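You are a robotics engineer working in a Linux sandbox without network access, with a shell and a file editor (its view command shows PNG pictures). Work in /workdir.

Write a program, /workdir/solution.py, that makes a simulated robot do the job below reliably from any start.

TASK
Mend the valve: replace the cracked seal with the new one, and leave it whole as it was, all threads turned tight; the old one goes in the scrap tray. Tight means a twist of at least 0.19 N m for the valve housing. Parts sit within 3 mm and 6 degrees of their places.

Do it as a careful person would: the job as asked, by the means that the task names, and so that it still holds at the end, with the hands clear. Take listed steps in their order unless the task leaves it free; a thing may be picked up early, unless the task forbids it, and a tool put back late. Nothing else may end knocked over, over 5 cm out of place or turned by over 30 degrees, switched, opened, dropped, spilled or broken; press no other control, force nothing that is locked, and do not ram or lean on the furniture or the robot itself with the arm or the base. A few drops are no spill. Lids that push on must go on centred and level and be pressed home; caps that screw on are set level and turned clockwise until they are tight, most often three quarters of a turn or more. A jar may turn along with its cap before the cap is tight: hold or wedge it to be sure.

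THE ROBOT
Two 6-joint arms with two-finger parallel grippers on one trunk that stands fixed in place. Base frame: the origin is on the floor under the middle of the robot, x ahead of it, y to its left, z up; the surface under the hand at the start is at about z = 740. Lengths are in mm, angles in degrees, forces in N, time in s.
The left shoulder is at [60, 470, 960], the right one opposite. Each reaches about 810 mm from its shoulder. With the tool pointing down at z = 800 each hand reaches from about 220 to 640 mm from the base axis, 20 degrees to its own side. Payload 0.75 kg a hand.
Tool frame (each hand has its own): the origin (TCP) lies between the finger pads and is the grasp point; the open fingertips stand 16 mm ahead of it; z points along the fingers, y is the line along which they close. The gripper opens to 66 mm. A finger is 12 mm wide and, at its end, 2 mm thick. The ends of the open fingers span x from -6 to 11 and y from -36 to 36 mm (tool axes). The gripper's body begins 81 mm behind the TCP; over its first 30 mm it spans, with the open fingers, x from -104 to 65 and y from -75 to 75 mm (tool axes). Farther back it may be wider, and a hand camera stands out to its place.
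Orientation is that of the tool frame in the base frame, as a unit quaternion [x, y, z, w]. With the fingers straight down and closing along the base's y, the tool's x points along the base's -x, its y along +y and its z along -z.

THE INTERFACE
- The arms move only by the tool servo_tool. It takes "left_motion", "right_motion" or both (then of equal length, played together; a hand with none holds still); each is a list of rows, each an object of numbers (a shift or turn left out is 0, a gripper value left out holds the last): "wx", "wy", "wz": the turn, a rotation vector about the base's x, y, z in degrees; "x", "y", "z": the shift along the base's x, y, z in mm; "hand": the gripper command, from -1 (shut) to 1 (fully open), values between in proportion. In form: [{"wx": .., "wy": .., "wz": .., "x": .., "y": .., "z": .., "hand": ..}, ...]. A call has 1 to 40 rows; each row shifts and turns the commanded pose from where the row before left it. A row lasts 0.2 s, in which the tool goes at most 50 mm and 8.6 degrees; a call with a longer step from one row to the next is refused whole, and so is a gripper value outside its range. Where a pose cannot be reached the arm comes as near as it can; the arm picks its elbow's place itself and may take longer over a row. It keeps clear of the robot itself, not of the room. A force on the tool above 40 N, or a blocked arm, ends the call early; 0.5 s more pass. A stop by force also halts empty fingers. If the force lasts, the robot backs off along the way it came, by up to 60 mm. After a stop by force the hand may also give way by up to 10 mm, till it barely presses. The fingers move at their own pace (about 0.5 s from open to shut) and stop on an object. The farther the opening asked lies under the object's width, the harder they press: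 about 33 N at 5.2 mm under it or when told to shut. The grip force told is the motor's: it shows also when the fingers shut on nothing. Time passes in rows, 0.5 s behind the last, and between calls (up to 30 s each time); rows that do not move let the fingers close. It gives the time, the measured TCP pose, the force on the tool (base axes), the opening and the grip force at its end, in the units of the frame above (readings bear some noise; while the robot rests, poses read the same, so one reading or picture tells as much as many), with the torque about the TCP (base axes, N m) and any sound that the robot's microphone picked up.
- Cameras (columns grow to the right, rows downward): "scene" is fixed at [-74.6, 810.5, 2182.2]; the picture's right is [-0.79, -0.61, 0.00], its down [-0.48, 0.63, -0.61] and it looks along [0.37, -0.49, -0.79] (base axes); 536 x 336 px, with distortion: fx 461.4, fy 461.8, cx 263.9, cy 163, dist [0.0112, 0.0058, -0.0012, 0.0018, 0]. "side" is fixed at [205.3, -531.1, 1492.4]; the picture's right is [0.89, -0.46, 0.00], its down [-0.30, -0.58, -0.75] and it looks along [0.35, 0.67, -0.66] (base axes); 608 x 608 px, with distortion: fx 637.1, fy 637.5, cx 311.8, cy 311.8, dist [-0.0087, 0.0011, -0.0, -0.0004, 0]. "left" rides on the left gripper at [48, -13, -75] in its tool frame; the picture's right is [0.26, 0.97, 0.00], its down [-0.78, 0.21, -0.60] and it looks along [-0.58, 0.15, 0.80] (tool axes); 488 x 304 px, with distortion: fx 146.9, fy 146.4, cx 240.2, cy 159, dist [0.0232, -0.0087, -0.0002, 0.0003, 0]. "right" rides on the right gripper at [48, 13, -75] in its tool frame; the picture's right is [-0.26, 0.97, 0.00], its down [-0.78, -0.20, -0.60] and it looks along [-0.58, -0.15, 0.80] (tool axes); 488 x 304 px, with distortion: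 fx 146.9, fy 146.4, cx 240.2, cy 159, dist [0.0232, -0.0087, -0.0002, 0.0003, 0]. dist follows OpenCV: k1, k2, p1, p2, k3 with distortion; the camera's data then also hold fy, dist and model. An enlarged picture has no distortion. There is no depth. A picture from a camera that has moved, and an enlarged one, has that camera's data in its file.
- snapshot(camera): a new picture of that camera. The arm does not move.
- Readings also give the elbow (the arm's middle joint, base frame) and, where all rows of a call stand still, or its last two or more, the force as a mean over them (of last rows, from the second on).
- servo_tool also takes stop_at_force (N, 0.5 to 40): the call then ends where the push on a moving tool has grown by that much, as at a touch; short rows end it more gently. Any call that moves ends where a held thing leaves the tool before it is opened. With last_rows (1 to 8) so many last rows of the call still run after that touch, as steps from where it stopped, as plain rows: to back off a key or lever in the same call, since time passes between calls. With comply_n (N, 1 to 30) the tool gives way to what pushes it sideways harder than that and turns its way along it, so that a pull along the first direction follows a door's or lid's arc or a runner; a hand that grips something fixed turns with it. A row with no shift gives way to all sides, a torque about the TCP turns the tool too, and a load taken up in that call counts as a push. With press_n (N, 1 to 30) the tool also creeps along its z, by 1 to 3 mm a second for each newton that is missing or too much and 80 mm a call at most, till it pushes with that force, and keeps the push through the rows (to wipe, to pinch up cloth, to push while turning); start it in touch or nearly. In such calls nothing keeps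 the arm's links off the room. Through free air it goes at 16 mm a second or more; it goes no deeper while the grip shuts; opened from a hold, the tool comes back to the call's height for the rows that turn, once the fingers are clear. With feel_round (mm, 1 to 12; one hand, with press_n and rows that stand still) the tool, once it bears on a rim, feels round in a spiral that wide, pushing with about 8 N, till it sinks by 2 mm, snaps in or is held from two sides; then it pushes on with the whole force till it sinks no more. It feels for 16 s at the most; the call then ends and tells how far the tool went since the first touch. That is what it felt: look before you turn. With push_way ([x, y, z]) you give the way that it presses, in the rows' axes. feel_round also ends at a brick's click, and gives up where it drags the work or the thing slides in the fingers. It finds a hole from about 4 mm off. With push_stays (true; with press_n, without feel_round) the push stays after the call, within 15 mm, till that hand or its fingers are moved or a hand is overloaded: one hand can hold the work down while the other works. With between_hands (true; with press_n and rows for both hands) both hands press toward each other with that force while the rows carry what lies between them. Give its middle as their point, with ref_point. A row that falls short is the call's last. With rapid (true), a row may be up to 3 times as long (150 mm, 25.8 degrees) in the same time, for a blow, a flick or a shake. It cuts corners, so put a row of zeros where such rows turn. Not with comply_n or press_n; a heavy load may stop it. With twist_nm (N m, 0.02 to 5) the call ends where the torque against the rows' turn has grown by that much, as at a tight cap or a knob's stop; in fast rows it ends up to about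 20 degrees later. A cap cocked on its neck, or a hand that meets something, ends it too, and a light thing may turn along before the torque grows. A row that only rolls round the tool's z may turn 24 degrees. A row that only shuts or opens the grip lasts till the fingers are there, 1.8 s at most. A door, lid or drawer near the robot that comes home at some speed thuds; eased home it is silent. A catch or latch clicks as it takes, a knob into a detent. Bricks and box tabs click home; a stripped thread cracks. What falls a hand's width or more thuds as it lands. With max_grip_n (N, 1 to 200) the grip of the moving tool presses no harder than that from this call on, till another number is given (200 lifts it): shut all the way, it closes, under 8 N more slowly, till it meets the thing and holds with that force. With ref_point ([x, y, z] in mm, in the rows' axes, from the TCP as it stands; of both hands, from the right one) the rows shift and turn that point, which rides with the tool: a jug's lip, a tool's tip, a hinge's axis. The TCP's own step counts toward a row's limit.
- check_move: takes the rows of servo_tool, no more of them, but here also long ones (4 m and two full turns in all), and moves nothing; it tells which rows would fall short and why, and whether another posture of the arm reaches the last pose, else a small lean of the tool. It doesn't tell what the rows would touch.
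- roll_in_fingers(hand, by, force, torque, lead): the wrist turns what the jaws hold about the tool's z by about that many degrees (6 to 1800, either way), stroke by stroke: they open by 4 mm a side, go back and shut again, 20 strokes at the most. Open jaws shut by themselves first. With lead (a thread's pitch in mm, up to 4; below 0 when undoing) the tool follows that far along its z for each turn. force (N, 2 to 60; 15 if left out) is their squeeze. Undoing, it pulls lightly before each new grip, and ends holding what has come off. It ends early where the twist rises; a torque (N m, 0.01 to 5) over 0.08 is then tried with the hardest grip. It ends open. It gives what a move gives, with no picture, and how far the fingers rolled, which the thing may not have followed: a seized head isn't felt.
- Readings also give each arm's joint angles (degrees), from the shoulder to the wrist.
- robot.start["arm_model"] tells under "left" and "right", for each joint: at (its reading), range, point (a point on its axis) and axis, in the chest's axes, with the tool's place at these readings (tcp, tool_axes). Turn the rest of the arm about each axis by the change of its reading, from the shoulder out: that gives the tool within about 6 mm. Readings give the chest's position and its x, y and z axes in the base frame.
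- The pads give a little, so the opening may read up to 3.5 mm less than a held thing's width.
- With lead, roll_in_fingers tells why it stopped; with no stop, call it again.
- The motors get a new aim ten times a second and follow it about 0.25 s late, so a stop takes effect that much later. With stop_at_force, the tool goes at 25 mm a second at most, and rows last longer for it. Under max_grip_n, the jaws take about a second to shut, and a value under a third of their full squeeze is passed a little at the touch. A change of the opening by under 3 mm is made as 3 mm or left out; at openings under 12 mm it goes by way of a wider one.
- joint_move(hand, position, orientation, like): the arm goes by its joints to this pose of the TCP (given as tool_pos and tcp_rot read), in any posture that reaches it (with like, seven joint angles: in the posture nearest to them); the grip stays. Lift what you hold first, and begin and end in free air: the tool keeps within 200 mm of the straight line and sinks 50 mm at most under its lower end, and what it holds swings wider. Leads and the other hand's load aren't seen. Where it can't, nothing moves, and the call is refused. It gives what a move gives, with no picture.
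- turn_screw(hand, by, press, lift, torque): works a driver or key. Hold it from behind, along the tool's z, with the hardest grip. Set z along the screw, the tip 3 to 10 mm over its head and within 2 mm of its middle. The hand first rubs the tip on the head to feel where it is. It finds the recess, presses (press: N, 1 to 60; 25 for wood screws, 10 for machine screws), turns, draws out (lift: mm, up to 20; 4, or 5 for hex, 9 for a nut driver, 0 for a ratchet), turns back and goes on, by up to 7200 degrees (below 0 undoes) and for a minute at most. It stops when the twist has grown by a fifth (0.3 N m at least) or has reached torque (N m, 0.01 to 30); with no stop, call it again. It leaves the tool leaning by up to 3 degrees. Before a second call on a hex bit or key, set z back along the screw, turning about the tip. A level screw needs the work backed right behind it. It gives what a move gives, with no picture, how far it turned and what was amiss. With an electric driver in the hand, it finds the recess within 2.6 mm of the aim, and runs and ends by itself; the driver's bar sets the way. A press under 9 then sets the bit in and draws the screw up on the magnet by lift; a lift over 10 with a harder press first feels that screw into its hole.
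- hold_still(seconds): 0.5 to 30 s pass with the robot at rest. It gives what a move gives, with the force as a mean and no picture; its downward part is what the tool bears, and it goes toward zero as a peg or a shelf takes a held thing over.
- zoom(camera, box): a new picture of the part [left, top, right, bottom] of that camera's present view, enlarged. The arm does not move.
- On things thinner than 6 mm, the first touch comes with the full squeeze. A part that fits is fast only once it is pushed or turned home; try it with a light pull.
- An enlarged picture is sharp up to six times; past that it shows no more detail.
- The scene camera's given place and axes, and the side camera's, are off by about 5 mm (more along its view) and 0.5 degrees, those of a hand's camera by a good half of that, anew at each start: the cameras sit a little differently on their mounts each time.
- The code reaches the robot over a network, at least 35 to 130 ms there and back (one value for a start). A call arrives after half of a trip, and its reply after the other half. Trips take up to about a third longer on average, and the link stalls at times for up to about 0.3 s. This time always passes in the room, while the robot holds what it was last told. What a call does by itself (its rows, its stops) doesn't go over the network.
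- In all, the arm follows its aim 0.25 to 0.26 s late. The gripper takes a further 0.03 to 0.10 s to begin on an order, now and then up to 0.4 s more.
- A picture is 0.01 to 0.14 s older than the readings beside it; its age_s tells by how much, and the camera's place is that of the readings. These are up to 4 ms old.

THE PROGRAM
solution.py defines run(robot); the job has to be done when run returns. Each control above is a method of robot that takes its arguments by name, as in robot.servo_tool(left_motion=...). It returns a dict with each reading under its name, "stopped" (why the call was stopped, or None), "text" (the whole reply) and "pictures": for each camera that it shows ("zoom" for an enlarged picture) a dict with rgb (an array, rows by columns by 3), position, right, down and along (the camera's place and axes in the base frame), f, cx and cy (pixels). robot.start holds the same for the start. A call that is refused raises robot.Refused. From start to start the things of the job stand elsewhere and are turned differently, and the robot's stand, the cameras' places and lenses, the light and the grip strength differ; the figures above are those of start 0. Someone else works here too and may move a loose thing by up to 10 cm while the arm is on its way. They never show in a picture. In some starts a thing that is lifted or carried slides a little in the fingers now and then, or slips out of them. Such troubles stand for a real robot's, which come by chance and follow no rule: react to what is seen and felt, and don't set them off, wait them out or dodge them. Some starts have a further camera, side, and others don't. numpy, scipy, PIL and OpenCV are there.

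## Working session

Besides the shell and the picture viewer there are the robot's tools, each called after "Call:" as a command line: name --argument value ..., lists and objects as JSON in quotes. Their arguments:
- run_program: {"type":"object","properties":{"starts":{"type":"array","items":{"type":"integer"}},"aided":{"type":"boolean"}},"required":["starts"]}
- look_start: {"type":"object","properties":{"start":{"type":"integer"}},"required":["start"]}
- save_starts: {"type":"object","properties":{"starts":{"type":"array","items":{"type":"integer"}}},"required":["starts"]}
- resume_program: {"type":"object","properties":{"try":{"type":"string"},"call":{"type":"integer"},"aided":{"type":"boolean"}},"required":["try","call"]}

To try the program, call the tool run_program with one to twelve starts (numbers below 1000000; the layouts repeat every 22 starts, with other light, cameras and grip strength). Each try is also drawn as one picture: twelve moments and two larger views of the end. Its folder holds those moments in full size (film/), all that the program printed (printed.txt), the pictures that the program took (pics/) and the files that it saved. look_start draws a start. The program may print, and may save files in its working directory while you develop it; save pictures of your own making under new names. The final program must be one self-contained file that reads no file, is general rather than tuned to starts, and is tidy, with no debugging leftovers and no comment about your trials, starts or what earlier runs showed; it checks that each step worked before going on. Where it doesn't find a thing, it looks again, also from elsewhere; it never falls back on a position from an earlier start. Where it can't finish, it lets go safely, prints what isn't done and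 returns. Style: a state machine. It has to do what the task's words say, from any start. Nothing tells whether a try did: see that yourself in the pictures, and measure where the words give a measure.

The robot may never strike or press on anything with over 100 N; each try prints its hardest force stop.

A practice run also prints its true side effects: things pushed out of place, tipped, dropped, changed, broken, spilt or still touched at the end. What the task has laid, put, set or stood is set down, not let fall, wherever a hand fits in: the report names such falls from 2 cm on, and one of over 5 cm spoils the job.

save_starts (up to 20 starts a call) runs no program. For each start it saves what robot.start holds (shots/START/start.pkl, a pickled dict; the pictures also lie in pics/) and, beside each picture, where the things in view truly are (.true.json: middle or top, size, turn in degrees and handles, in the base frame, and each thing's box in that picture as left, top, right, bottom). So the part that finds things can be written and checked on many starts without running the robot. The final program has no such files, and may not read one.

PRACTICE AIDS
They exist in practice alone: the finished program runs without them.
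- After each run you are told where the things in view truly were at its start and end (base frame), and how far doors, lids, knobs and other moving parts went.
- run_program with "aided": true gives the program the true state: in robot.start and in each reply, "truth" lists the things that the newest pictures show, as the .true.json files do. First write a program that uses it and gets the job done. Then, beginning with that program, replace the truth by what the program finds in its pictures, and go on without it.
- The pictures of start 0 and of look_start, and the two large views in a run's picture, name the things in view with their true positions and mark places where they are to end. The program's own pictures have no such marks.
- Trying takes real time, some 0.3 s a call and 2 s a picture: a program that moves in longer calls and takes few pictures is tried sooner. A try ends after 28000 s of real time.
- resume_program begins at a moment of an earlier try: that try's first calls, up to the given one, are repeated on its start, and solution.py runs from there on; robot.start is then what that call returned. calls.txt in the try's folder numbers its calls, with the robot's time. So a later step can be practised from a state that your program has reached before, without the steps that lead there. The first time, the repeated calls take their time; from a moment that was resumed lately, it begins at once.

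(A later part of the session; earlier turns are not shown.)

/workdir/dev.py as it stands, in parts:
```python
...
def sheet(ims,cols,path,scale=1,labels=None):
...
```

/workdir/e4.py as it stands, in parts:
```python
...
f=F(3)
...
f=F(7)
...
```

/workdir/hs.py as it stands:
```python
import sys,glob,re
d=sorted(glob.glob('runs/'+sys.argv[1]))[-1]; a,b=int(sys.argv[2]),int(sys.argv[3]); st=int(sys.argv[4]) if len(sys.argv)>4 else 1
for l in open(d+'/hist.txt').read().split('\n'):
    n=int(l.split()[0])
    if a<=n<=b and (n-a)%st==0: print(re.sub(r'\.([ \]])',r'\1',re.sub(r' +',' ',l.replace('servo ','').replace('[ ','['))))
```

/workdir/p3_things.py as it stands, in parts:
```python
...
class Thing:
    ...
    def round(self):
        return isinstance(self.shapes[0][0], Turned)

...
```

```bash
cd /workdir; for s in 96 98 99 97; do echo "--- $s"; grep -n -E "^==|TROUBLE|>>" runs/097_start$s/full.txt | cut -c1-170 | tail -32; done
```

```text
--- 96
83:>> found collar 5 calls err [1.1 2.8 0. ] tilt 0.0/0
84:== thread_collar call 269 t 651.2
93:== thread_float call 333 t 769.8
94:TROUBLE thread_float call 333 the left hand does not reach [ 580.  612. 1024.] ['put_on_tube', 'fetch', 'pick']
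95:== recover call 333 t 769.8
96:== thread_float call 336 t 774.6
97:TROUBLE thread_float call 336 the left hand does not reach [ 580.  612. 1025.] ['put_on_tube', 'fetch', 'pick']
98:== recover call 336 t 774.6
99:== thread_float call 339 t 778.9
100:TROUBLE thread_float call 339 the left hand does not reach [ 580.  612. 1026.] ['put_on_tube', 'fetch', 'pick']
101:== recover call 339 t 778.9
102:== thread_float call 342 t 783.3
103:TROUBLE thread_float call 342 the left hand does not reach [ 580.  612. 1026.] ['put_on_tube', 'fetch', 'pick']
104:== recover call 342 t 783.3
105:== thread_float call 345 t 787.5
106:TROUBLE thread_float call 345 the left hand does not reach [ 580.  612. 1027.] ['put_on_tube', 'fetch', 'pick']
107:== recover call 345 t 787.5
108:== thread_float call 348 t 791.8
109:TROUBLE thread_float call 348 the left hand does not reach [ 580.  612. 1027.] ['put_on_tube', 'fetch', 'pick']
110:== recover call 348 t 791.8
111:== thread_float call 351 t 796.1
112:TROUBLE thread_float call 351 the left hand does not reach [ 580.  612. 1027.] ['put_on_tube', 'fetch', 'pick']
113:== recover call 351 t 796.1
114:== thread_float call 354 t 800.3
115:TROUBLE thread_float call 354 the left hand does not reach [ 580.  612. 1027.] ['put_on_tube', 'fetch', 'pick']
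116:== recover call 354 t 800.3
117:== thread_float call 357 t 804.6
118:TROUBLE thread_float call 357 the left hand does not reach [ 580.  612. 1027.] ['put_on_tube', 'fetch', 'pick']
119:== recover call 357 t 804.6
120:== thread_float call 360 t 809.0
121:TROUBLE thread_float call 360 the left hand does not reach [ 580.  612. 1028.] ['put_on_tube', 'fetch', 'pick']
122:== give_up
--- 98
63:== pass_old_seal call 195 t 488.4
66:== start_seal call 205 t 515.2
74:== thread_collar call 255 t 595.4
75:TROUBLE thread_collar call 255 the left hand does not reach [ 544.  698. 1028.] ['put_on_tube', 'fetch', 'pick']
76:== recover call 255 t 595.4
77:== thread_collar call 258 t 599.6
78:TROUBLE thread_collar call 258 the left hand does not reach [ 544.  698. 1028.] ['put_on_tube', 'fetch', 'pick']
79:== recover call 258 t 599.6
80:== thread_collar call 261 t 603.8
81:TROUBLE thread_collar call 261 the left hand does not reach [ 544.  698. 1028.] ['put_on_tube', 'fetch', 'pick']
82:== recover call 261 t 603.8
83:== thread_collar call 264 t 608.0
84:TROUBLE thread_collar call 264 the left hand does not reach [ 544.  698. 1029.] ['put_on_tube', 'fetch', 'pick']
85:== recover call 264 t 608.0
86:== thread_collar call 267 t 612.1
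87:TROUBLE thread_collar call 267 the left hand does not reach [ 544.  698. 1029.] ['put_on_tube', 'fetch', 'pick']
88:== recover call 267 t 612.1
89:== thread_collar call 270 t 616.3
90:TROUBLE thread_collar call 270 the left hand does not reach [ 544.  698. 1030.] ['put_on_tube', 'fetch', 'pick']
91:== recover call 270 t 616.3
92:== thread_collar call 273 t 620.5
93:TROUBLE thread_collar call 273 the left hand does not reach [ 544.  698. 1030.] ['put_on_tube', 'fetch', 'pick']
94:== recover call 273 t 620.5
95:== thread_collar call 276 t 624.6
96:TROUBLE thread_collar call 276 the left hand does not reach [ 544.  698. 1030.] ['put_on_tube', 'fetch', 'pick']
97:== recover call 276 t 624.6
98:== thread_collar call 279 t 628.8
99:TROUBLE thread_collar call 279 the left hand does not reach [ 544.  698. 1030.] ['put_on_tube', 'fetch', 'pick']
100:== recover call 279 t 628.8
101:== thread_collar call 282 t 632.9
102:TROUBLE thread_collar call 282 the left hand does not reach [ 544.  698. 1031.] ['put_on_tube', 'fetch', 'pick']
103:== give_up
--- 99
154:TROUBLE stand_up call 532 the fingers missed the funnel ['pick_fallen', 'logged_close', 'close_on']
155:== recover call 532 t 1138.3
156:== find_lost call 538 t 1147.1
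158:>> found funnel 3 calls err [ 11.    9.9 -19.1] tilt 179.3/0
159:== stand_up call 541 t 1153.3
164:TROUBLE stand_up call 550 the fingers missed the funnel ['pick_fallen', 'logged_close', 'close_on']
165:== recover call 550 t 1179.8
166:== find_lost call 556 t 1188.8
168:>> found funnel 3 calls err [ 10.4  10.9 -19.2] tilt 179.2/0
169:== stand_up call 559 t 1195.1
174:TROUBLE stand_up call 568 the fingers missed the funnel ['pick_fallen', 'logged_close', 'close_on']
175:== recover call 568 t 1223.2
176:== find_lost call 574 t 1232.0
178:>> found funnel 3 calls err [ 11.3  11.7 -19.5] tilt 179.6/0
179:== stand_up call 577 t 1238.2
182:TROUBLE stand_up call 580 the funnel does not lie as it should ['pick_fallen', 'measure']
183:== recover call 580 t 1251.8
184:== find_lost call 586 t 1261.9
186:>> found funnel 3 calls err [ 3.7  6.  -4.3] tilt 76.3/77
187:== stand_up call 589 t 1268.2
197:== find_lost call 623 t 1351.4
200:>> found funnel 4 calls err [-0.1  6.4  0. ] tilt 0.0/0
201:== fit_funnel call 627 t 1358.1
210:== press_funnel call 668 t 1429.9
214:== tighten_housing call 694 t 1461.5
217:== scrap_seal call 704 t 1483.5
221:TROUBLE scrap_seal call 711 the cracked seal is not where it was ['pick', 'pick', 'approach']
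222:== recover call 711 t 1497.7
223:== find_lost call 717 t 1507.1
225:>> found cracked seal 3 calls err [-17.6   5.2   0. ] tilt 0.0/0
226:== scrap_seal call 720 t 1511.4
234:== leave call 744 t 1560.1
--- 97
94:== recover call 329 t 771.0
95:== find_lost call 332 t 777.4
98:>> found float 5 calls err [-2.1  1.   0. ] tilt 0.0/0
99:== thread_float call 337 t 790.0
107:== take_stack call 364 t 870.1
110:== lower_stack call 376 t 897.5
113:== press_seal call 389 t 927.5
118:== fit_lid call 425 t 973.1
120:TROUBLE fit_lid call 428 the lid is not where it was ['put_on_tube', 'fetch', 'pick']
121:== recover call 428 t 981.9
122:== find_lost call 434 t 992.2
125:>> found lid 4 calls err [-1.1  1.   0. ] tilt 0.0/0
126:== fit_lid call 438 t 996.1
135:== press_lid call 481 t 1075.7
139:== fit_funnel call 500 t 1103.7
141:TROUBLE fit_funnel call 503 the funnel is not where it was ['put_on_tube', 'fetch', 'pick']
142:== recover call 503 t 1110.3
143:== find_lost call 509 t 1121.2
147:>> found funnel 7 calls err [-1.2 -1.5  0.2] tilt 77.0/77
148:== stand_up call 516 t 1136.6
157:== find_lost call 547 t 1214.5
160:>> found funnel 4 calls err [-1.1  0.3  0. ] tilt 0.0/0
161:== fit_funnel call 551 t 1221.3
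170:== press_funnel call 588 t 1292.1
174:== tighten_housing call 609 t 1320.4
177:== scrap_seal call 618 t 1342.1
181:TROUBLE scrap_seal call 625 the cracked seal is not where it was ['pick', 'pick', 'approach']
182:== recover call 625 t 1359.0
183:== find_lost call 631 t 1368.9
196:>> found cracked seal 19 calls err [ 9.2 -1.7  0. ] tilt 0.0/0
197:== scrap_seal call 650 t 1400.3
206:== leave call 678 t 1456.7
```

```bash
cd /workdir; sed -n 135,186p runs/097_start99/full.txt | cut -c1-200; echo; sed -n 139,148p runs/097_start97/full.txt | cut -c1-200; cat cmp.py
```

```text
   shove 20 calls, short -0.3 F [-7.1  2.4 -0.8] work moved [0. 0. 0.]
   #69 l valve 0.88 n291 [-0.1  0.1  0.2  0.1  0.3] err [-11.1   2.3   0.2] tilt 0.3/0
   gauge lid True 97.0 err [-11.3   2.3   0. ] tilt 0.0/0
== press_lid call 491 t 1063.2
   #70 l valve 0.88 n288 [-0.3 -0.1 -0.4  0.   0.1] err [-11.4   2.1  -0.4] tilt 0.1/0
   ! call 506 servo_tool ['heard: snap']  
   shove 10 calls, short 3.9 F [ 2.4 -0.8  0.5] work moved [0. 0. 0.]
== fit_funnel call 509 t 1088.6
   #71 l funnel 0.00 n0 [0. 0. 0. 0. 0.] err [ 86.  -31.2   0. ] tilt 0.0/0
TROUBLE fit_funnel call 512 the funnel is not where it was ['put_on_tube', 'fetch', 'pick']
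== recover call 512 t 1095.7
== find_lost call 518 t 1105.2
   #72 fallen funnel True 87 0 0 0 0 0 0 0 0 0 0 0 0 100 err [ -2.   17.4 -18.6] tilt 178.2/0
>> found funnel 3 calls err [ -2.   17.4 -18.6] tilt 178.2/0
== stand_up call 521 t 1108.8
   #73 l funnel 0.04 n6 [ 0.3  1.9 -0.5  3.4 -0.7] err [ -1.4  20.4 -19.1] tilt 178.3/0
   #74 l funnel 0.87 n78 [  1.8  -1.2  32.2 -29.8  -8.6] err [ 2.6  6.9 16.6] tilt 147.5/0
   #75 l funnel 0.78 n128 [-0.  -0.9  0.4  5.7  1.8] err [ 2.   7.6 16. ] tilt 153.5/0
   close funnel at [  1.3  -7.  -20.6] -> [  2.2  -7.  -20.7] w 36.9 F [-1.8 -0.8 -3.5] [ 7.9  2.9 -0.2]
TROUBLE stand_up call 532 the fingers missed the funnel ['pick_fallen', 'logged_close', 'close_on']
== recover call 532 t 1138.3
== find_lost call 538 t 1147.1
   #76 fallen funnel True 83 0 0 0 0 0 0 0 0 0 0 0 0 98 err [ 11.    9.9 -19.1] tilt 179.3/0
>> found funnel 3 calls err [ 11.    9.9 -19.1] tilt 179.3/0
== stand_up call 541 t 1153.3
   #77 l funnel 0.27 n43 [  2.1 -11.2   3.2  -6.7   7.1] err [ 10.8  -3.5 -15.6] tilt 169.8/0
   #78 l funnel 0.77 n104 [ -6.5  -3.6  38.7 -11.4   2.9] err [ 3.5  2.5 20. ] tilt 167.6/0
   #79 l funnel 0.81 n137 [-1.2  2.8 -1.8 -2.3 -3.3] err [ 3.4  4.5 18.4] tilt 165.5/0
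   close funnel at [ -0.1  -4.9 -22.5] -> [ -0.3  -4.7 -22.3] w 36.9 F [ 3.3  1.6 -0.8] [1.  0.9 0.3]
TROUBLE stand_up call 550 the fingers missed the funnel ['pick_fallen', 'logged_close', 'close_on']
== recover call 550 t 1179.8
== find_lost call 556 t 1188.8
   #80 fallen funnel True 87 0 0 0 0 0 0 0 0 0 0 0 0 95 err [ 10.4  10.9 -19.2] tilt 179.2/0
>> found funnel 3 calls err [ 10.4  10.9 -19.2] tilt 179.2/0
== stand_up call 559 t 1195.1
   #81 l funnel 0.03 n4 [ 0.7  0.7 -0.   1.   6. ] err [  9.1  12.  -19.1] tilt 174.2/0
   #82 l funnel 0.78 n102 [ -5.9  -5.5  39.  -10.6   2.7] err [ 3.7  1.9 20.2] tilt 168.3/0
   #83 l funnel 0.82 n137 [-1.2  2.7 -2.1 -2.4 -2.9] err [ 3.4  3.8 18.3] tilt 166.2/0
   close funnel at [  0.7  -3.4 -23.1] -> [ -0.1  -3.  -23. ] w 36.9 F [ 6.8  1.7 -2. ] [ 3.9  2.1 -0.3]
TROUBLE stand_up call 568 the fingers missed the funnel ['pick_fallen', 'logged_close', 'close_on']
== recover call 568 t 1223.2
== find_lost call 574 t 1232.0
   #84 fallen funnel True 88 0 0 0 0 0 0 0 0 0 0 0 0 100 err [ 11.3  11.7 -19.5] tilt 179.6/0
>> found funnel 3 calls err [ 11.3  11.7 -19.5] tilt 179.6/0
== stand_up call 577 t 1238.2
   #85 l funnel 0.00 n0 [ 0. -0. -0.  0. -0.] err [ -6.7 -45.3 -14.5] tilt 179.6/77
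   #86 l funnel 0.20 n17 [-2.4 17.3  0.7 12.3  4.6] err [-10.6 -24.  -13.3] tilt 167.3/77
TROUBLE stand_up call 580 the funnel does not lie as it should ['pick_fallen', 'measure']
== recover call 580 t 1251.8
== find_lost call 586 t 1261.9
   #87 fallen funnel True 0 0 0 0 0 0 0 62 63 61 0 0 0 0 err [ 3.7  6.  -4.3] tilt 76.3/77
>> found funnel 3 calls err [ 3.7  6.  -4.3] tilt 76.3/77

== fit_funnel call 500 t 1103.7
   #70 l funnel 0.00 n0 [-0.  0.  0.  0.  0.] err [134.9 -47.1   5. ] tilt 0.0/77
TROUBLE fit_funnel call 503 the funnel is not where it was ['put_on_tube', 'fetch', 'pick']
== recover call 503 t 1110.3
== find_lost call 509 t 1121.2
   #71 fallen funnel False 0 0 0 0 0 0 0 0 0 0 0 0 0 0 err [ 347.2 -405.8    9. ] tilt 0.8/77
   #72 l funnel 0.16 n16 [ 212.8 -358.6    3.9    0.2   -0.6] err [ 347.5 -405.8    8.9] tilt 0.6/77
   #73 fallen funnel True 0 0 0 0 74 76 76 0 0 0 0 0 0 0 err [-1.2 -1.5  0.2] tilt 77.0/77
>> found funnel 7 calls err [-1.2 -1.5  0.2] tilt 77.0/77
== stand_up call 516 t 1136.6
# cmp.py run:idx,idx ... -> pics/a.png
from dev import *
ims=[];lab=[]
for a in sys.argv[1:]:
    r,ix=a.split(':'); d=sorted(glob.glob('runs/'+r))[-1]; L=pickle.load(open(d+'/log.pkl','rb'))
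    for i in eval('['+ix+']'):
        e=L[i]; im=e['rgb'].copy()
        if e.get('marks') is not None:
            for u,g in zip(e['marks'],e['good']): cv2.circle(im,tuple(int(v) for v in np.clip(u,-999,999)*16),14,(255,0,255) if g else (255,255,0),-1,cv2.LINE_AA,4)
        ims.append(im);lab.append('%s #%d %s c%s'%(d.split('start')[-1],i%len(L),e['tag'],e.get('n')))
sheet(ims,3,'pics/a.png',1,lab)
```

```bash
cd /workdir; ls runs/097_start97 | head -40; grep -n -E "funnel|==|TROUBLE|close" runs/097_start97/full.txt | cut -c1-160 | sed -n 1,90p; python3 cmp.py '097_start99:72,76,74'
```

```text
calls.txt
cp0.pkl
cp104.pkl
cp118.pkl
cp128.pkl
cp140.pkl
cp15.pkl
cp150.pkl
cp168.pkl
cp197.pkl
cp207.pkl
cp257.pkl
cp260.pkl
cp263.pkl
cp268.pkl
cp28.pkl
cp326.pkl
cp329.pkl
cp332.pkl
cp337.pkl
cp364.pkl
cp376.pkl
cp389.pkl
cp425.pkl
cp428.pkl
cp434.pkl
cp438.pkl
cp47.pkl
cp481.pkl
cp500.pkl
cp503.pkl
cp509.pkl
cp516.pkl
cp547.pkl
cp551.pkl
cp56.pkl
cp588.pkl
cp609.pkl
cp618.pkl
cp625.pkl
1:== find_valve call 0 t 0.0
7:== find_rest call 15 t 59.5
11:== pull_funnel call 28 t 113.9
13:   close funnel at [-1.8  1.  19.9] -> [-1.2  0.5 20.3] w 33.0 F [-6.8  2.  -4.7] [-2.9  1.8  0.4]
16:   #9 l funnel 0.87 n177 [-0.   1.4  3.   1.4  0.1] err [0.  0.8 0.7] tilt 1.2/1
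17:== park call 47 t 147.2
18:   #10 l funnel 0.91 n189 [ 0.1  0.5 -0.2  0.2 -0.1] err [-4.  -2.   0.4] tilt 0.4/0
19:   #11 l funnel 0.88 n250 [ 1.3 -0.2 -0.8 -0.1 -0.6] err [-2.7 -0.9 -0.8] tilt 0.6/0
20:== lift_stack call 56 t 168.5
22:   close piston at [-0.3  0.3 89.7] -> [-0.1  0.5 89.7] w 22.4 F [ 0.1  0.  -0.2] [ 1.  -0.3  0.3]
25:== hand_over call 71 t 200.4
30:   close piston at [1.9 5.  5.5] -> [2.  4.9 5.4] w 30.4 F [-0.2  0.9 -1. ] [-0.7 -0.6  0.2]
31:== strip call 85 t 234.6
33:   close lid at [ 0.1 -0.2  8.3] -> [ 0.4 -0.7  8.6] w 56.8 F [-3.4  3.3 -4.1] [ 6.5 -8.9  3.1]
35:== park call 94 t 255.7
38:== strip call 104 t 283.7
40:   close float at [-1.   1.7  5.7] -> [-0.9  1.4  6.1] w 46.6 F [-1.1  2.2 -2. ] [ 0.5 -1.3  0.8]
42:== park call 118 t 324.9
45:== strip call 128 t 353.5
47:   close collar at [-0.8  1.4  5.7] -> [-0.5  0.5  6.3] w 32.6 F [-2.7  3.6 -3.3] [-0.2  0.2  0.4]
49:== park call 140 t 393.8
52:== strip call 150 t 420.7
54:   close cracked seal at [ 0.4 -0.1 -0.5] -> [ 0.  -0.2 -0.5] w 48.4 F [ 2.3 -2.5  0.9] [ 1.4 -2.  -0.4]
58:== strip call 168 t 462.7
60:   close cracked seal at [-1.1 -0.  -8.1] -> [-1.1 -0.1 -8.1] w 48.6 F [-4.4  5.1 -3.4] [-3.9  5.  -0.3]
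63:== pass_old_seal call 197 t 510.1
66:== start_seal call 207 t 536.9
70:   close new seal at [ 0.4 -0.2 -3.2] -> [ 0.7 -0.8 -3.4] w 47.9 F [-5.5  4.8 -1.5] [ 0.3 -0.6  0.8]
74:== thread_collar call 257 t 618.8
76:TROUBLE thread_collar call 260 the collar is not where it was ['put_on_tube', 'fetch', 'pick']
77:== recover call 260 t 632.4
78:== find_lost call 263 t 639.0
82:== thread_collar call 268 t 651.6
85:   close collar at [-0.7 -0.9  6.2] -> [ 0.7 -0.5  6.4] w 32.6 F [-0.5 -0.9 -2.1] [ 1.7 -0.2 -0.8]
91:== thread_float call 326 t 756.8
93:TROUBLE thread_float call 329 the float is not where it was ['put_on_tube', 'fetch', 'pick']
94:== recover call 329 t 771.0
95:== find_lost call 332 t 777.4
99:== thread_float call 337 t 790.0
102:   close float at [0.1 0.3 6.5] -> [0.2 0.3 6.6] w 46.5 F [ 1.9 -0.2 -1.5] [ 0.7  2.2 -0.3]
107:== take_stack call 364 t 870.1
109:   close piston at [ 0.8  0.4 88.1] -> [ 0.8  0.5 87.9] w 22.6 F [ 2.4 -2.4 -0.6] [-2.   1.9  0.5]
110:== lower_stack call 376 t 897.5
113:== press_seal call 389 t 927.5
118:== fit_lid call 425 t 973.1
120:TROUBLE fit_lid call 428 the lid is not where it was ['put_on_tube', 'fetch', 'pick']
121:== recover call 428 t 981.9
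122:== find_lost call 434 t 992.2
126:== fit_lid call 438 t 996.1
129:   close lid at [ 0.4 -0.4  9.6] -> [ 0.6 -0.2  9.7] w 56.8 F [-4.3 -0.6 -1.3] [6.2 1.1 1. ]
135:== press_lid call 481 t 1075.7
139:== fit_funnel call 500 t 1103.7
140:   #70 l funnel 0.00 n0 [-0.  0.  0.  0.  0.] err [134.9 -47.1   5. ] tilt 0.0/77
141:TROUBLE fit_funnel call 503 the funnel is not where it was ['put_on_tube', 'fetch', 'pick']
142:== recover call 503 t 1110.3
143:== find_lost call 509 t 1121.2
144:   #71 fallen funnel False 0 0 0 0 0 0 0 0 0 0 0 0 0 0 err [ 347.2 -405.8    9. ] tilt 0.8/77
145:   #72 l funnel 0.16 n16 [ 212.8 -358.6    3.9    0.2   -0.6] err [ 347.5 -405.8    8.9] tilt 0.6/77
146:   #73 fallen funnel True 0 0 0 0 74 76 76 0 0 0 0 0 0 0 err [-1.2 -1.5  0.2] tilt 77.0/77
147:>> found funnel 7 calls err [-1.2 -1.5  0.2] tilt 77.0/77
148:== stand_up call 516 t 1136.6
149:   #74 l funnel 0.86 n309 [-1.4  0.3  0.5  0.  -0.1] err [-2.7 -1.2  0.8] tilt 77.0/77
150:   #75 l funnel 0.84 n299 [-0.1  0.3 -0.   0.1  0. ] err [-2.7 -0.9  0.8] tilt 76.9/77
151:   close funnel at [-15.7  30.3   1.3] -> [-15.1  30.6   1.5] w 36.9 F [-4.7 -2.8 -4. ] [ 2.   2.1 -0.5]
152:   #76 l funnel 0.85 n247 [-0.3 -0.   0.8 -0.1 -0.5] err [-3.1  0.2  1.1] tilt 76.3/76
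153:   #77 l funnel 0.95 n276 [ 0.2  0.4  0.3 -1.  -0.4] err [-3.3  0.9  0.6] tilt 77.1/77
154:   #78 l funnel 0.93 n315 [ 0.3  0.1  0.  -0.1 -0.1] err [-3.   1.   0.6] tilt 77.2/77
155:   close funnel at [-11.9  27.8   2.6] -> [-11.8  28.    2.7] w 36.9 F [-0.4 -0.5 -3.4] [1.2 0.3 0.2]
156:   #79 l funnel 0.77 n235 [-0.3  1.  -0.5  0.6 -0.1] err [-3.5 -0.4 -0.5] tilt 0.5/1
157:== find_lost call 547 t 1214.5
158:   #80 fallen funnel False 90 0 0 0 0 0 0 0 0 0 0 0 0 67 err [-0.2  0.3 -1.9] tilt 1.8/0
159:   #81 l funnel 0.92 n122 [ 3.2  0.8 -0.9 -0.2 -1.6] err [-0.4  0.4 -0.9] tilt 1.6/0
160:>> found funnel 4 calls err [-1.1  0.3  0. ] tilt 0.0/0
161:== fit_funnel call 551 t 1221.3
162:   #82 l funnel 0.88 n214 [-0.7  0.  -0.3 -0.5 -0.9] err [-2.1  0.5 -0.3] tilt 1.0/0
163:   #83 l funnel 0.87 n271 [ 0.6  0.   0.  -0.2 -0.8] err [-2.1  0.7  0. ] tilt 0.8/0
164:   close funnel at [-0.8  0.1 23.1] -> [-0.4  0.6 23.2] w 33.7 F [ 2.   0.  -1.4] [3.1 1.6 0.1]
165:   #84 l funnel 0.84 n191 [-0.8  0.9  1.1 -0.4  0.6] err [-0.1  0.7  0.7] tilt 0.8/0
169:   gauge funnel True 97.5 err [1.2 0.3 0.5] tilt 0.0/0
170:== press_funnel call 588 t 1292.1
174:== tighten_housing call 609 t 1320.4
176:   close housing at [ 1.   0.4 61.4] -> [ 0.8 -0.4 61.5] w 56.2 F [ 7.  -1.   1.4] [-7.6  2.   0.4]
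177:== scrap_seal call 618 t 1342.1
181:TROUBLE scrap_seal call 625 the cracked seal is not where it was ['pick', 'pick', 'approach']
182:== recover call 625 t 1359.0
183:== find_lost call 631 t 1368.9
197:== scrap_seal call 650 t 1400.3
202:   close cracked seal at [1.1 0.4 0.3] -> [1.  0.4 0.8] w 47.1 F [ 1.   1.7 -1.6] [-3.7 -5.7  0.3]
206:== leave call 678 t 1456.7
```

View /workdir/pics/a.png

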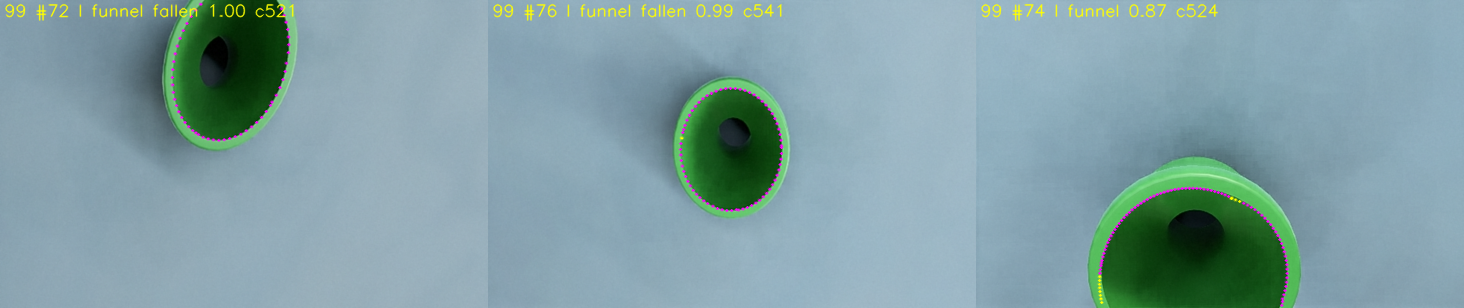

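```bash
cd /workdir; ls runs/097_start97/ runs/097_start97/film | grep -v pkl | head -40; cat runs/097_start97/printed.txt | tail -30 | cut -c1-250; python3 - <<'E'
import pickle,sys
sys.path.insert(0,'.')
from dev import *
L=pickle.load(open('runs/097_start97/log.pkl','rb'))
for i,e in enumerate(L):
    if e.get('guess') is not None and any(k in e['tag'] for k in ('funnel','lid','float','collar','cracked')): print(i,e['tag'],e['n'],e['guess'][:3,3].round())
E
```

```text
runs/097_start97/:
calls.txt
film
film.png
full.txt
hist.txt
pics
printed.txt
solution.py

runs/097_start97/film:
00_0s.png
01_81s.png
02_128s.png
03_182s.png
04_266s.png
05_375s.png
06_465s.png
07_648s.png
08_897s.png
09_1168s.png
10_1299s.png
11_1463s.png
>> found collar 5 calls err [-0.2 -1.4  0. ] tilt 0.0/0
>> found float 5 calls err [-2.1  1.   0. ] tilt 0.0/0
>> found lid 4 calls err [-1.1  1.   0. ] tilt 0.0/0
>> found funnel 7 calls err [-1.2 -1.5  0.2] tilt 77.0/77
>> found funnel 4 calls err [-1.1  0.3  0. ] tilt 0.0/0
>> found cracked seal 19 calls err [ 9.2 -1.7  0. ] tilt 0.0/0
== leave call 678 t 1456.7
END ok
9 l funnel 0.87 47 [519. 361. 892.]
10 l funnel 0.91 50 [408. 609. 768.]
11 l funnel 0.88 56 [411. 611. 740.]
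18 l lid 0.91 94 [ 362.  130. 1023.]
19 l lid 0.92 98 [499. 590. 771.]
20 l lid 0.74 104 [502. 591. 740.]
22 l float 0.89 118 [ 360.  131. 1021.]
23 l float 0.94 122 [419. 701. 770.]
24 l float 0.78 128 [423. 701. 740.]
26 l collar 0.84 140 [ 362.  133. 1022.]
27 l collar 0.89 144 [369. 530. 769.]
28 l collar 0.95 150 [372. 531. 740.]
32 l cracked seal 0.93 197 [ 363.  134. 1032.]
33 l cracked seal 1.00 201 [330.   2. 771.]
34 l cracked seal 0.85 207 [330.  -1. 740.]
40 l collar 0.00 260 [329. 616. 740.]
42 l collar 1.00 268 [329. 616. 740.]
43 l collar 0.97 270 [375. 532. 740.]
44 l collar 0.95 272 [373. 532. 740.]
45 l collar 0.83 281 [ 390.   96. 1027.]
48 l float 0.00 329 [345. 648. 740.]
50 l float 0.84 337 [345. 648. 740.]
51 l float 0.76 339 [426. 704. 740.]
52 l float 0.78 341 [423. 704. 740.]
53 l float 0.78 350 [ 390.   96. 1023.]
61 l lid 0.00 428 [408. 600. 740.]
63 l lid 0.71 438 [408. 600. 740.]
64 l lid 0.76 440 [505. 591. 740.]
65 l lid 0.71 442 [503. 591. 740.]
66 l lid 0.89 450 [550. 353. 890.]
70 l funnel 0.00 503 [470. 536. 740.]
72 l funnel 0.16 513 [470. 536. 740.]
74 l funnel 0.86 518 [341. 565. 750.]
75 l funnel 0.84 520 [340. 565. 751.]
76 l funnel 0.85 526 [416. 593. 780.]
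77 l funnel 0.95 533 [417. 593. 750.]
78 l funnel 0.93 536 [418. 594. 750.]
79 l funnel 0.77 542 [409. 610. 770.]
81 l funnel 0.92 551 [410. 611. 740.]
82 l funnel 0.88 553 [412. 611. 740.]
83 l funnel 0.87 555 [411. 612. 740.]
84 l funnel 0.84 562 [549. 354. 890.]
91 r cracked seal 0.00 625 [290.  85. 740.]
92 l cracked seal 0.08 636 [290.  85. 740.]
93 l cracked seal 0.00 637 [290.  85. 740.]
94 l cracked seal 0.26 638 [290.  85. 740.]
95 l cracked seal 0.09 643 [290.  85. 740.]
96 l cracked seal 0.02 644 [290.  85. 740.]
97 l cracked seal 0.30 645 [290.  85. 740.]
98 r cracked seal 0.93 650 [290.  85. 740.]
101 r cracked seal 0.96 657 [333.  -1. 740.]
102 r cracked seal 0.95 659 [331.  -1. 740.]
104 r cracked seal 0.89 671 [ 526. -134.  777.]
105 r cracked seal 0.98 678 [ 527. -134.  744.]
```

```bash
cd /workdir; python3 - <<'E'
from dev import *
ims=[cv2.cvtColor(cv2.imread(f),cv2.COLOR_BGR2RGB) for f in sorted(glob.glob('runs/097_start97/film/*'))[7:10]]
print([i.shape for i in ims])
L=pickle.load(open('runs/097_start97/log.pkl','rb'))
sheet([cv2.resize(i,(488,int(488*i.shape[0]/i.shape[1]))) for i in ims],3,'pics/b.png',1,['648','897','1168'])
E
python3 cmp.py '097_start97:40,48,61,51,64,70'; python3 hs.py 097_start97 424 445
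```

```text
[(400, 640, 3), (400, 640, 3), (400, 640, 3)]
426 t978.3 [413.6 603.6 166 ] F[-4 -0 -3] w66.0 | [336.6 -273.7 231 ] F[1 1 -1] w65.9
427 t981.9 [413.8 602.4 77.1] F[4 1 -1] w66.0 | [336.6 -273.7 231.1] F[1 1 -1] w65.9
429 t984.7 [413.8 602.7 77.3] F[3 1 -3] w66.0 | [336.6 -273.7 231.1] F[1 1 -1] w65.9
430 t986.7 [413.4 602.5 97.7] F[-5 -2 -3] w66.0 | [336.6 -273.7 231.2] F[0 1 -0] w65.9
431 t988.0 [413.6 602.6 97.9] F[-3 -2 -3] w66.0 | [336.6 -273.7 231.2] F[0 1 -0] w65.9
432 t989.2 [413.8 602.6 98.1] F[-2 -1 -2] w66.0 | [336.6 -273.7 231.2] F[2 -0 -1] w65.9
433 t990.9 [413.9 602.7 98.2] F[1 -0 -1] w66.0 | [336.1 -273.8 232.5] F[4 2 -4] w65.9
434 t992.2 [414.2 602.7 98.2] F[0 -0 -1] w66.0 | [336.2 -273.7 232.8] F[4 2 -4] w65.9
435 t996.1 [398.1 596.6 321.1] F[-0 -1 -1] w66.0 | [336.5 -273.3 233.9] F[4 2 -4] w65.9
439 t1016.0 [511.7 592.9 77.7] F[1 -0 -0] w66.0 | [337.1 -272.5 236.8] F[3 3 -2] w65.9
441 t1019.3 [509 591.3 48.7] F[6 0 -1] w66.0 | [337.1 -272.5 237.1] F[5 2 -2] w65.9
443 t1022.0 [508.9 591.9 31.1] F[1 0 -1] w66.0 | [337.3 -272.5 237.4] F[4 3 -0] w65.9
444 t1023.5 [509.1 592 31.3] F[1 -0 -0] w66.0 | [337.3 -272.5 237.5] F[3 2 -0] w65.9
445 t1025.6 [509.9 591.7 26 ] F[-4 -1 -1] w66.0 | [337.3 -272.5 237.7] F[3 2 -1] w65.9
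```

View /workdir/pics/b.png

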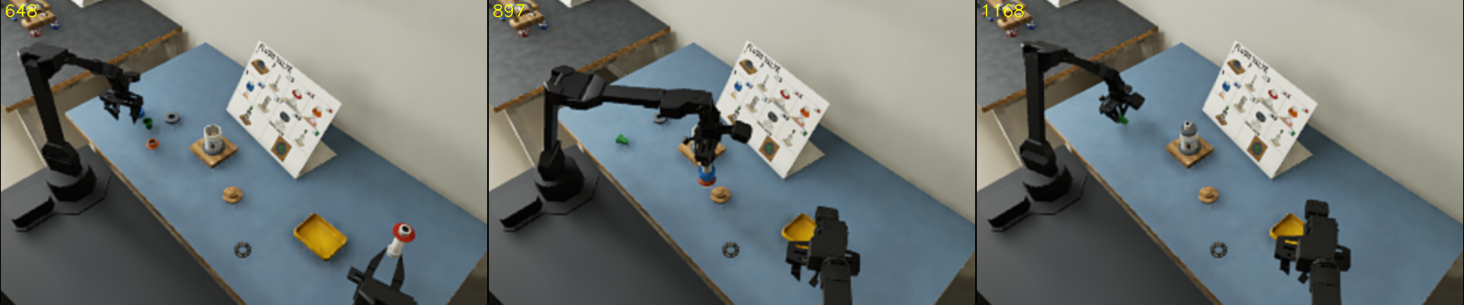

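View /workdir/pics/a.png

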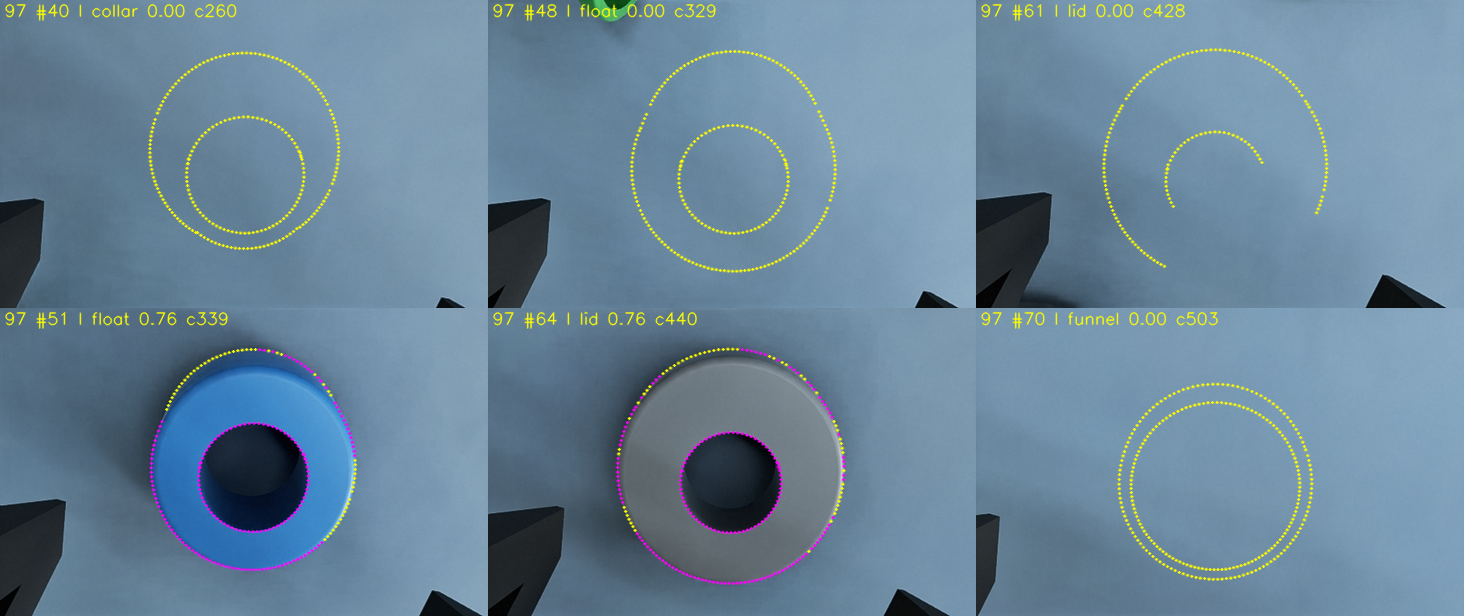

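```bash
cd /workdir; python3 hs.py 097_start97 326 352; sed -n 92,106p runs/097_start97/full.txt | cut -c1-200; ls runs/097_start97/pics | sed -n 60,100p | tr '\n' ' '
```

```text
327 t764.6 [351.5 652.1 297.8] F[3 3 -0] w65.5 | [337.5 135.5 157.5] F[0 3 -3] w29.9
328 t771.0 [351.3 652.2 85.6] F[1 -0 -2] w65.5 | [337.7 135.5 158.2] F[0 1 -1] w29.9
330 t774.0 [351.4 652.2 85.8] F[2 2 -1] w65.5 | [337.8 135.5 158.5] F[1 2 -2] w29.9
331 t776.1 [352 651.8 107.5] F[2 2 -3] w65.5 | [337.8 135.4 158.7] F[1 1 -2] w29.9
332 t777.4 [352 651.8 107.6] F[2 -0 -1] w65.5 | [337.6 135.2 158.8] F[1 2 -2] w29.9
333 t786.1 [351.8 651.8 107.8] F[1 0 -1] w65.5 | [509.7 -310.2 186.4] F[2 2 -0] w29.9
334 t790.0 [336.8 641.8 321.8] F[0 -2 -1] w65.5 | [509.6 -310.2 186.6] F[-1 0 -0] w29.9
338 t806.5 [432.7 707.3 83.6] F[1 0 -1] w65.5 | [509.6 -309.8 187.5] F[0 0 0] w29.9
340 t810.0 [430.8 707.3 54.9] F[-2 -1 -2] w65.5 | [509.7 -309.7 187.6] F[1 0 -0] w29.9
342 t813.2 [430.7 707.3 29.7] F[-3 -3 -0] w65.5 | [509.7 -309.7 187.7] F[0 1 -1] w29.9
343 t815.2 [431.1 707.4 23.5] F[2 -0 -2] w65.5 | [509.7 -309.7 187.7] F[1 0 -0] w29.9
344 t817.7 [431.1 707.4 23.6] F[1 2 -0] w46.5 | [509.7 -309.7 187.7] F[-0 1 -0] w29.9
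345 t820.4 [431.8 708 47.2] F[6 4 -2] w46.5 | [509.6 -309.7 187.8] F[0 -1 0] w29.9
346 t823.1 [431.9 707.4 97.5] F[-2 -1 -2] w46.5 | [509.6 -309.6 187.8] F[-0 -1 -0] w29.9
347 t831.8 [359.5 128.7 349.5] F[0 -0 0] w46.5 | [509.6 -309.6 187.9] F[-0 0 -0] w29.9
348 t840.6 [359.4 128.5 349.5] F[1 -1 1] w46.5 | [336.6 137 157.9] F[0 1 -3] w29.9
349 t843.0 [389.2 93.4 306.4] F[ 8 -12 8] w46.5 | [336.7 137 158 ] F[1 1 -1] w29.9
352 t848.4 [359.4 128.6 299.2] F[-3 3 -5] w46.5 | [336.8 137 158.3] F[0 0 -2] w29.9
   #48 l float 0.00 n0 [0. 0. 0. 0. 0.] err [-82.8 -55.4   0. ] tilt 0.0/0
TROUBLE thread_float call 329 the float is not where it was ['put_on_tube', 'fetch', 'pick']
== recover call 329 t 771.0
== find_lost call 332 t 777.4
   #49 fallen float False 82 0 54 52 0 0 43 0 52 43 0 0 43 err [-2.4  0.9  0.6] tilt 0.5/0
   #50 l float 0.84 n112 [80.5 56.2  0.4 -0.4  0.3] err [-2.3  0.9  0.4] tilt 0.5/0
>> found float 5 calls err [-2.1  1.   0. ] tilt 0.0/0
== thread_float call 337 t 790.0
   #51 l float 0.76 n174 [-2.5  0.  -0.  -0.3 -0.1] err [-4.6  1.1 -0. ] tilt 0.3/0
   #52 l float 0.78 n232 [-0.3 -0.3  0.1 -0.6 -0.1] err [-5.   1.   0.1] tilt 0.6/0
   close float at [0.1 0.3 6.5] -> [0.2 0.3 6.6] w 46.5 F [ 1.9 -0.2 -1.5] [ 0.7  2.2 -0.3]
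   #53 l float 0.78 n239 [-0.4  1.1 -0.8  0.3  0.1] err [ 3.4 -1.8  0.3] tilt 0.1/0
   #54 l piston 0.76 n218 [-0.9  0.6 -0.6 -0.   0.3] err [ 3.  -1.9 -0.1] tilt 0.6/0
   #55 l piston 0.94 n115 [ 0.4 -0.7  0.4 -0.3 -0.1] err [ 2.3 -2.3 -0. ] tilt 0.5/0
   gauge float True 39.1 err [ 3.3 -2.3  0. ] tilt 0.5/1
107_zoom.png 115_zoom.json 115_zoom.png 120_zoom.json 120_zoom.png 127_zoom.json 127_zoom.png 131_zoom.json 131_zoom.png 143_zoom.json 143_zoom.png 148_zoom.json 148_zoom.png 155_zoom.json 155_zoom.png 158_zoom.json 158_zoom.png 168_zoom.json 168_zoom.png 173_zoom.json 173_zoom.png 180_zoom.json 180_zoom.png 183_zoom.json 183_zoom.png 198_zoom.json 198_zoom.png 199_zoom.json 199_zoom.png 202_zoom.json 202_zoom.png 230_zoom.json 230_zoom.png 235_zoom.json 235_zoom.png 241_zoom.json 241_zoom.png 244_zoom.json 244_zoom.png 246_zoom.json 246_zoom.png 
```

```bash
cd /workdir; ls runs/097_start97/pics | grep png | awk -F_ '$1>=325 && $1<=440' | tr '\n' ' '; python3 - <<'E'
from dev import *
fs=[f for f in sorted(glob.glob('runs/097_start97/pics/*.png')) if 333<=int(f.split('/')[-1].split('_')[0])<=351]
ims=[cv2.cvtColor(cv2.imread(f),cv2.COLOR_BGR2RGB) for f in fs]
sheet(ims,3,'pics/b.png',1,[f.split('/')[-1] for f in fs])
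E
```

```text
365_zoom.png 366_zoom.png 370_zoom.png 376_left.png 377_zoom.png 378_zoom.png 381_zoom.png 383_zoom.png 392_zoom.png 393_zoom.png 406_zoom.png 407_zoom.png 409_zoom.png 422_zoom.png 423_zoom.png 435_zoom.png Traceback (most recent call last):
  File "<stdin>", line 4, in <module>
  File "/workdir/dev.py", line 13, in sheet
    h=max(i.shape[0] for i in ims);w=max(i.shape[1] for i in ims)
ValueError: max() iterable argument is empty
```

View /workdir/pics/b.png

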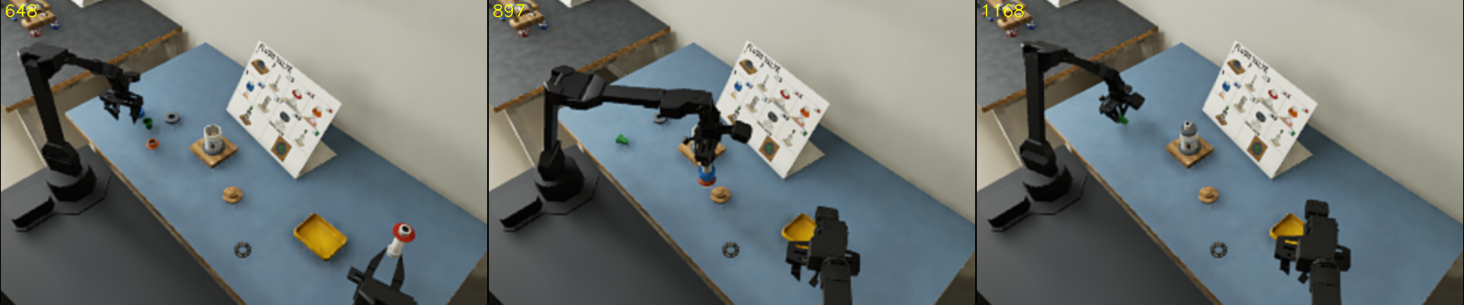

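```bash
cd /workdir; grep -n -E "snapshot|zoom" runs/097_start97/calls.txt | awk '{print}' | sed -n 48,68p | cut -c1-120;  ls runs/097_start97/pics | grep png | sed -n 48,72p | tr '\n' ' '
```

```text
223:223 575.9 s zoom
224:224 576.2 s zoom
260:260 632.5 s zoom
266:266 651.8 s snapshot
267:267 652.0 s zoom
268:268 663.9 s zoom
270:270 668.8 s zoom
272:272 671.0 s zoom
281:281 703.4 s zoom
282:282 703.7 s zoom
325:325 757.0 s zoom
326:326 757.2 s zoom
329:329 771.1 s zoom
335:335 790.1 s snapshot
336:336 790.4 s zoom
337:337 801.8 s zoom
339:339 806.6 s zoom
341:341 810.1 s zoom
350:350 843.2 s zoom
351:351 844.2 s zoom
363:363 870.3 s zoom
241_zoom.png 244_zoom.png 246_zoom.png 248_zoom.png 258_zoom.png 259_zoom.png 297_zoom.png 304_left.png 305_zoom.png 306_zoom.png 308_zoom.png 310_zoom.png 320_zoom.png 321_zoom.png 365_zoom.png 366_zoom.png 370_zoom.png 376_left.png 377_zoom.png 378_zoom.png 381_zoom.png 383_zoom.png 392_zoom.png 393_zoom.png 406_zoom.png 
```

```bash
cd /workdir; python3 - <<'E'
from dev import *
fs=[f for f in sorted(glob.glob('runs/097_start97/pics/*.png')) if 297<=int(f.split('/')[-1].split('_')[0])<=310]
ims=[cv2.cvtColor(cv2.imread(f),cv2.COLOR_BGR2RGB) for f in fs]
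sheet(ims,3,'pics/c.png',1,[f.split('/')[-1] for f in fs])
E
```

```text
(no output)
```

View /workdir/pics/c.png

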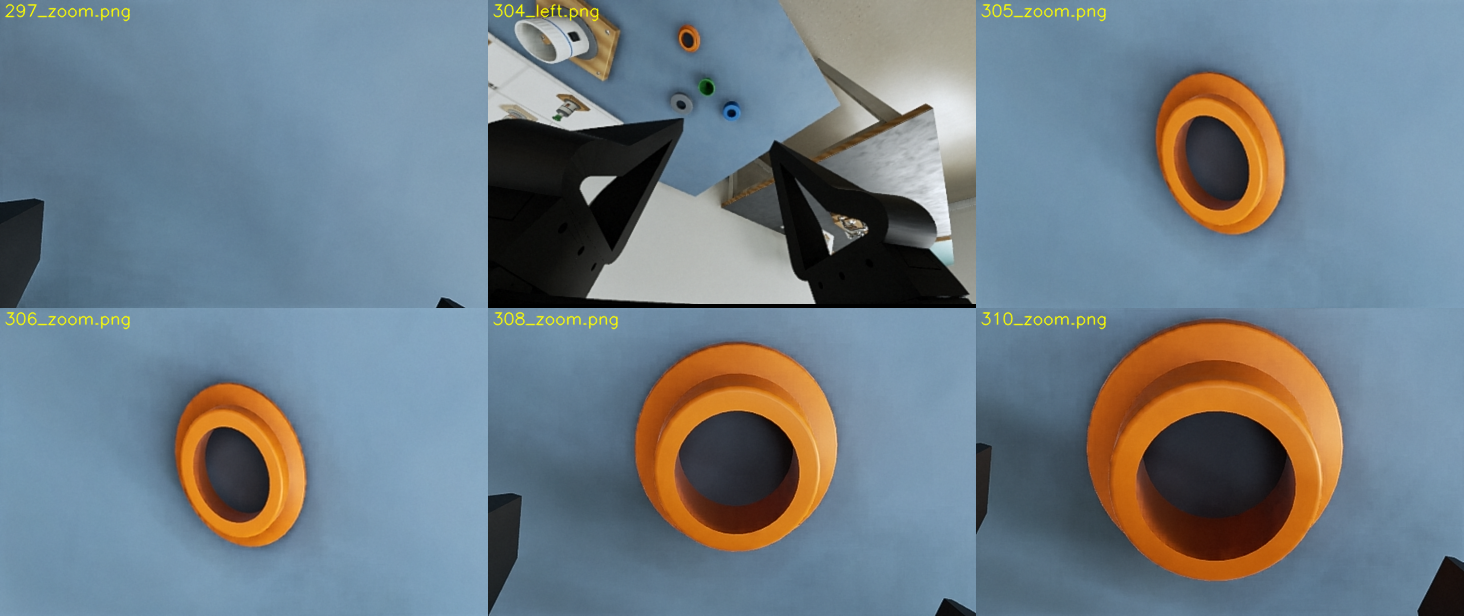

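```bash
cd /workdir; python3 - <<'E'
from dev import *
fs=[f for f in sorted(glob.glob('runs/097_start97/pics/*.png')) if 370<=int(f.split('/')[-1].split('_')[0])<=392]
ims=[cv2.cvtColor(cv2.imread(f),cv2.COLOR_BGR2RGB) for f in fs]
sheet(ims[1:7],3,'pics/c.png',1,[f.split('/')[-1] for f in fs[1:7]])
E
```

```text
(no output)
```

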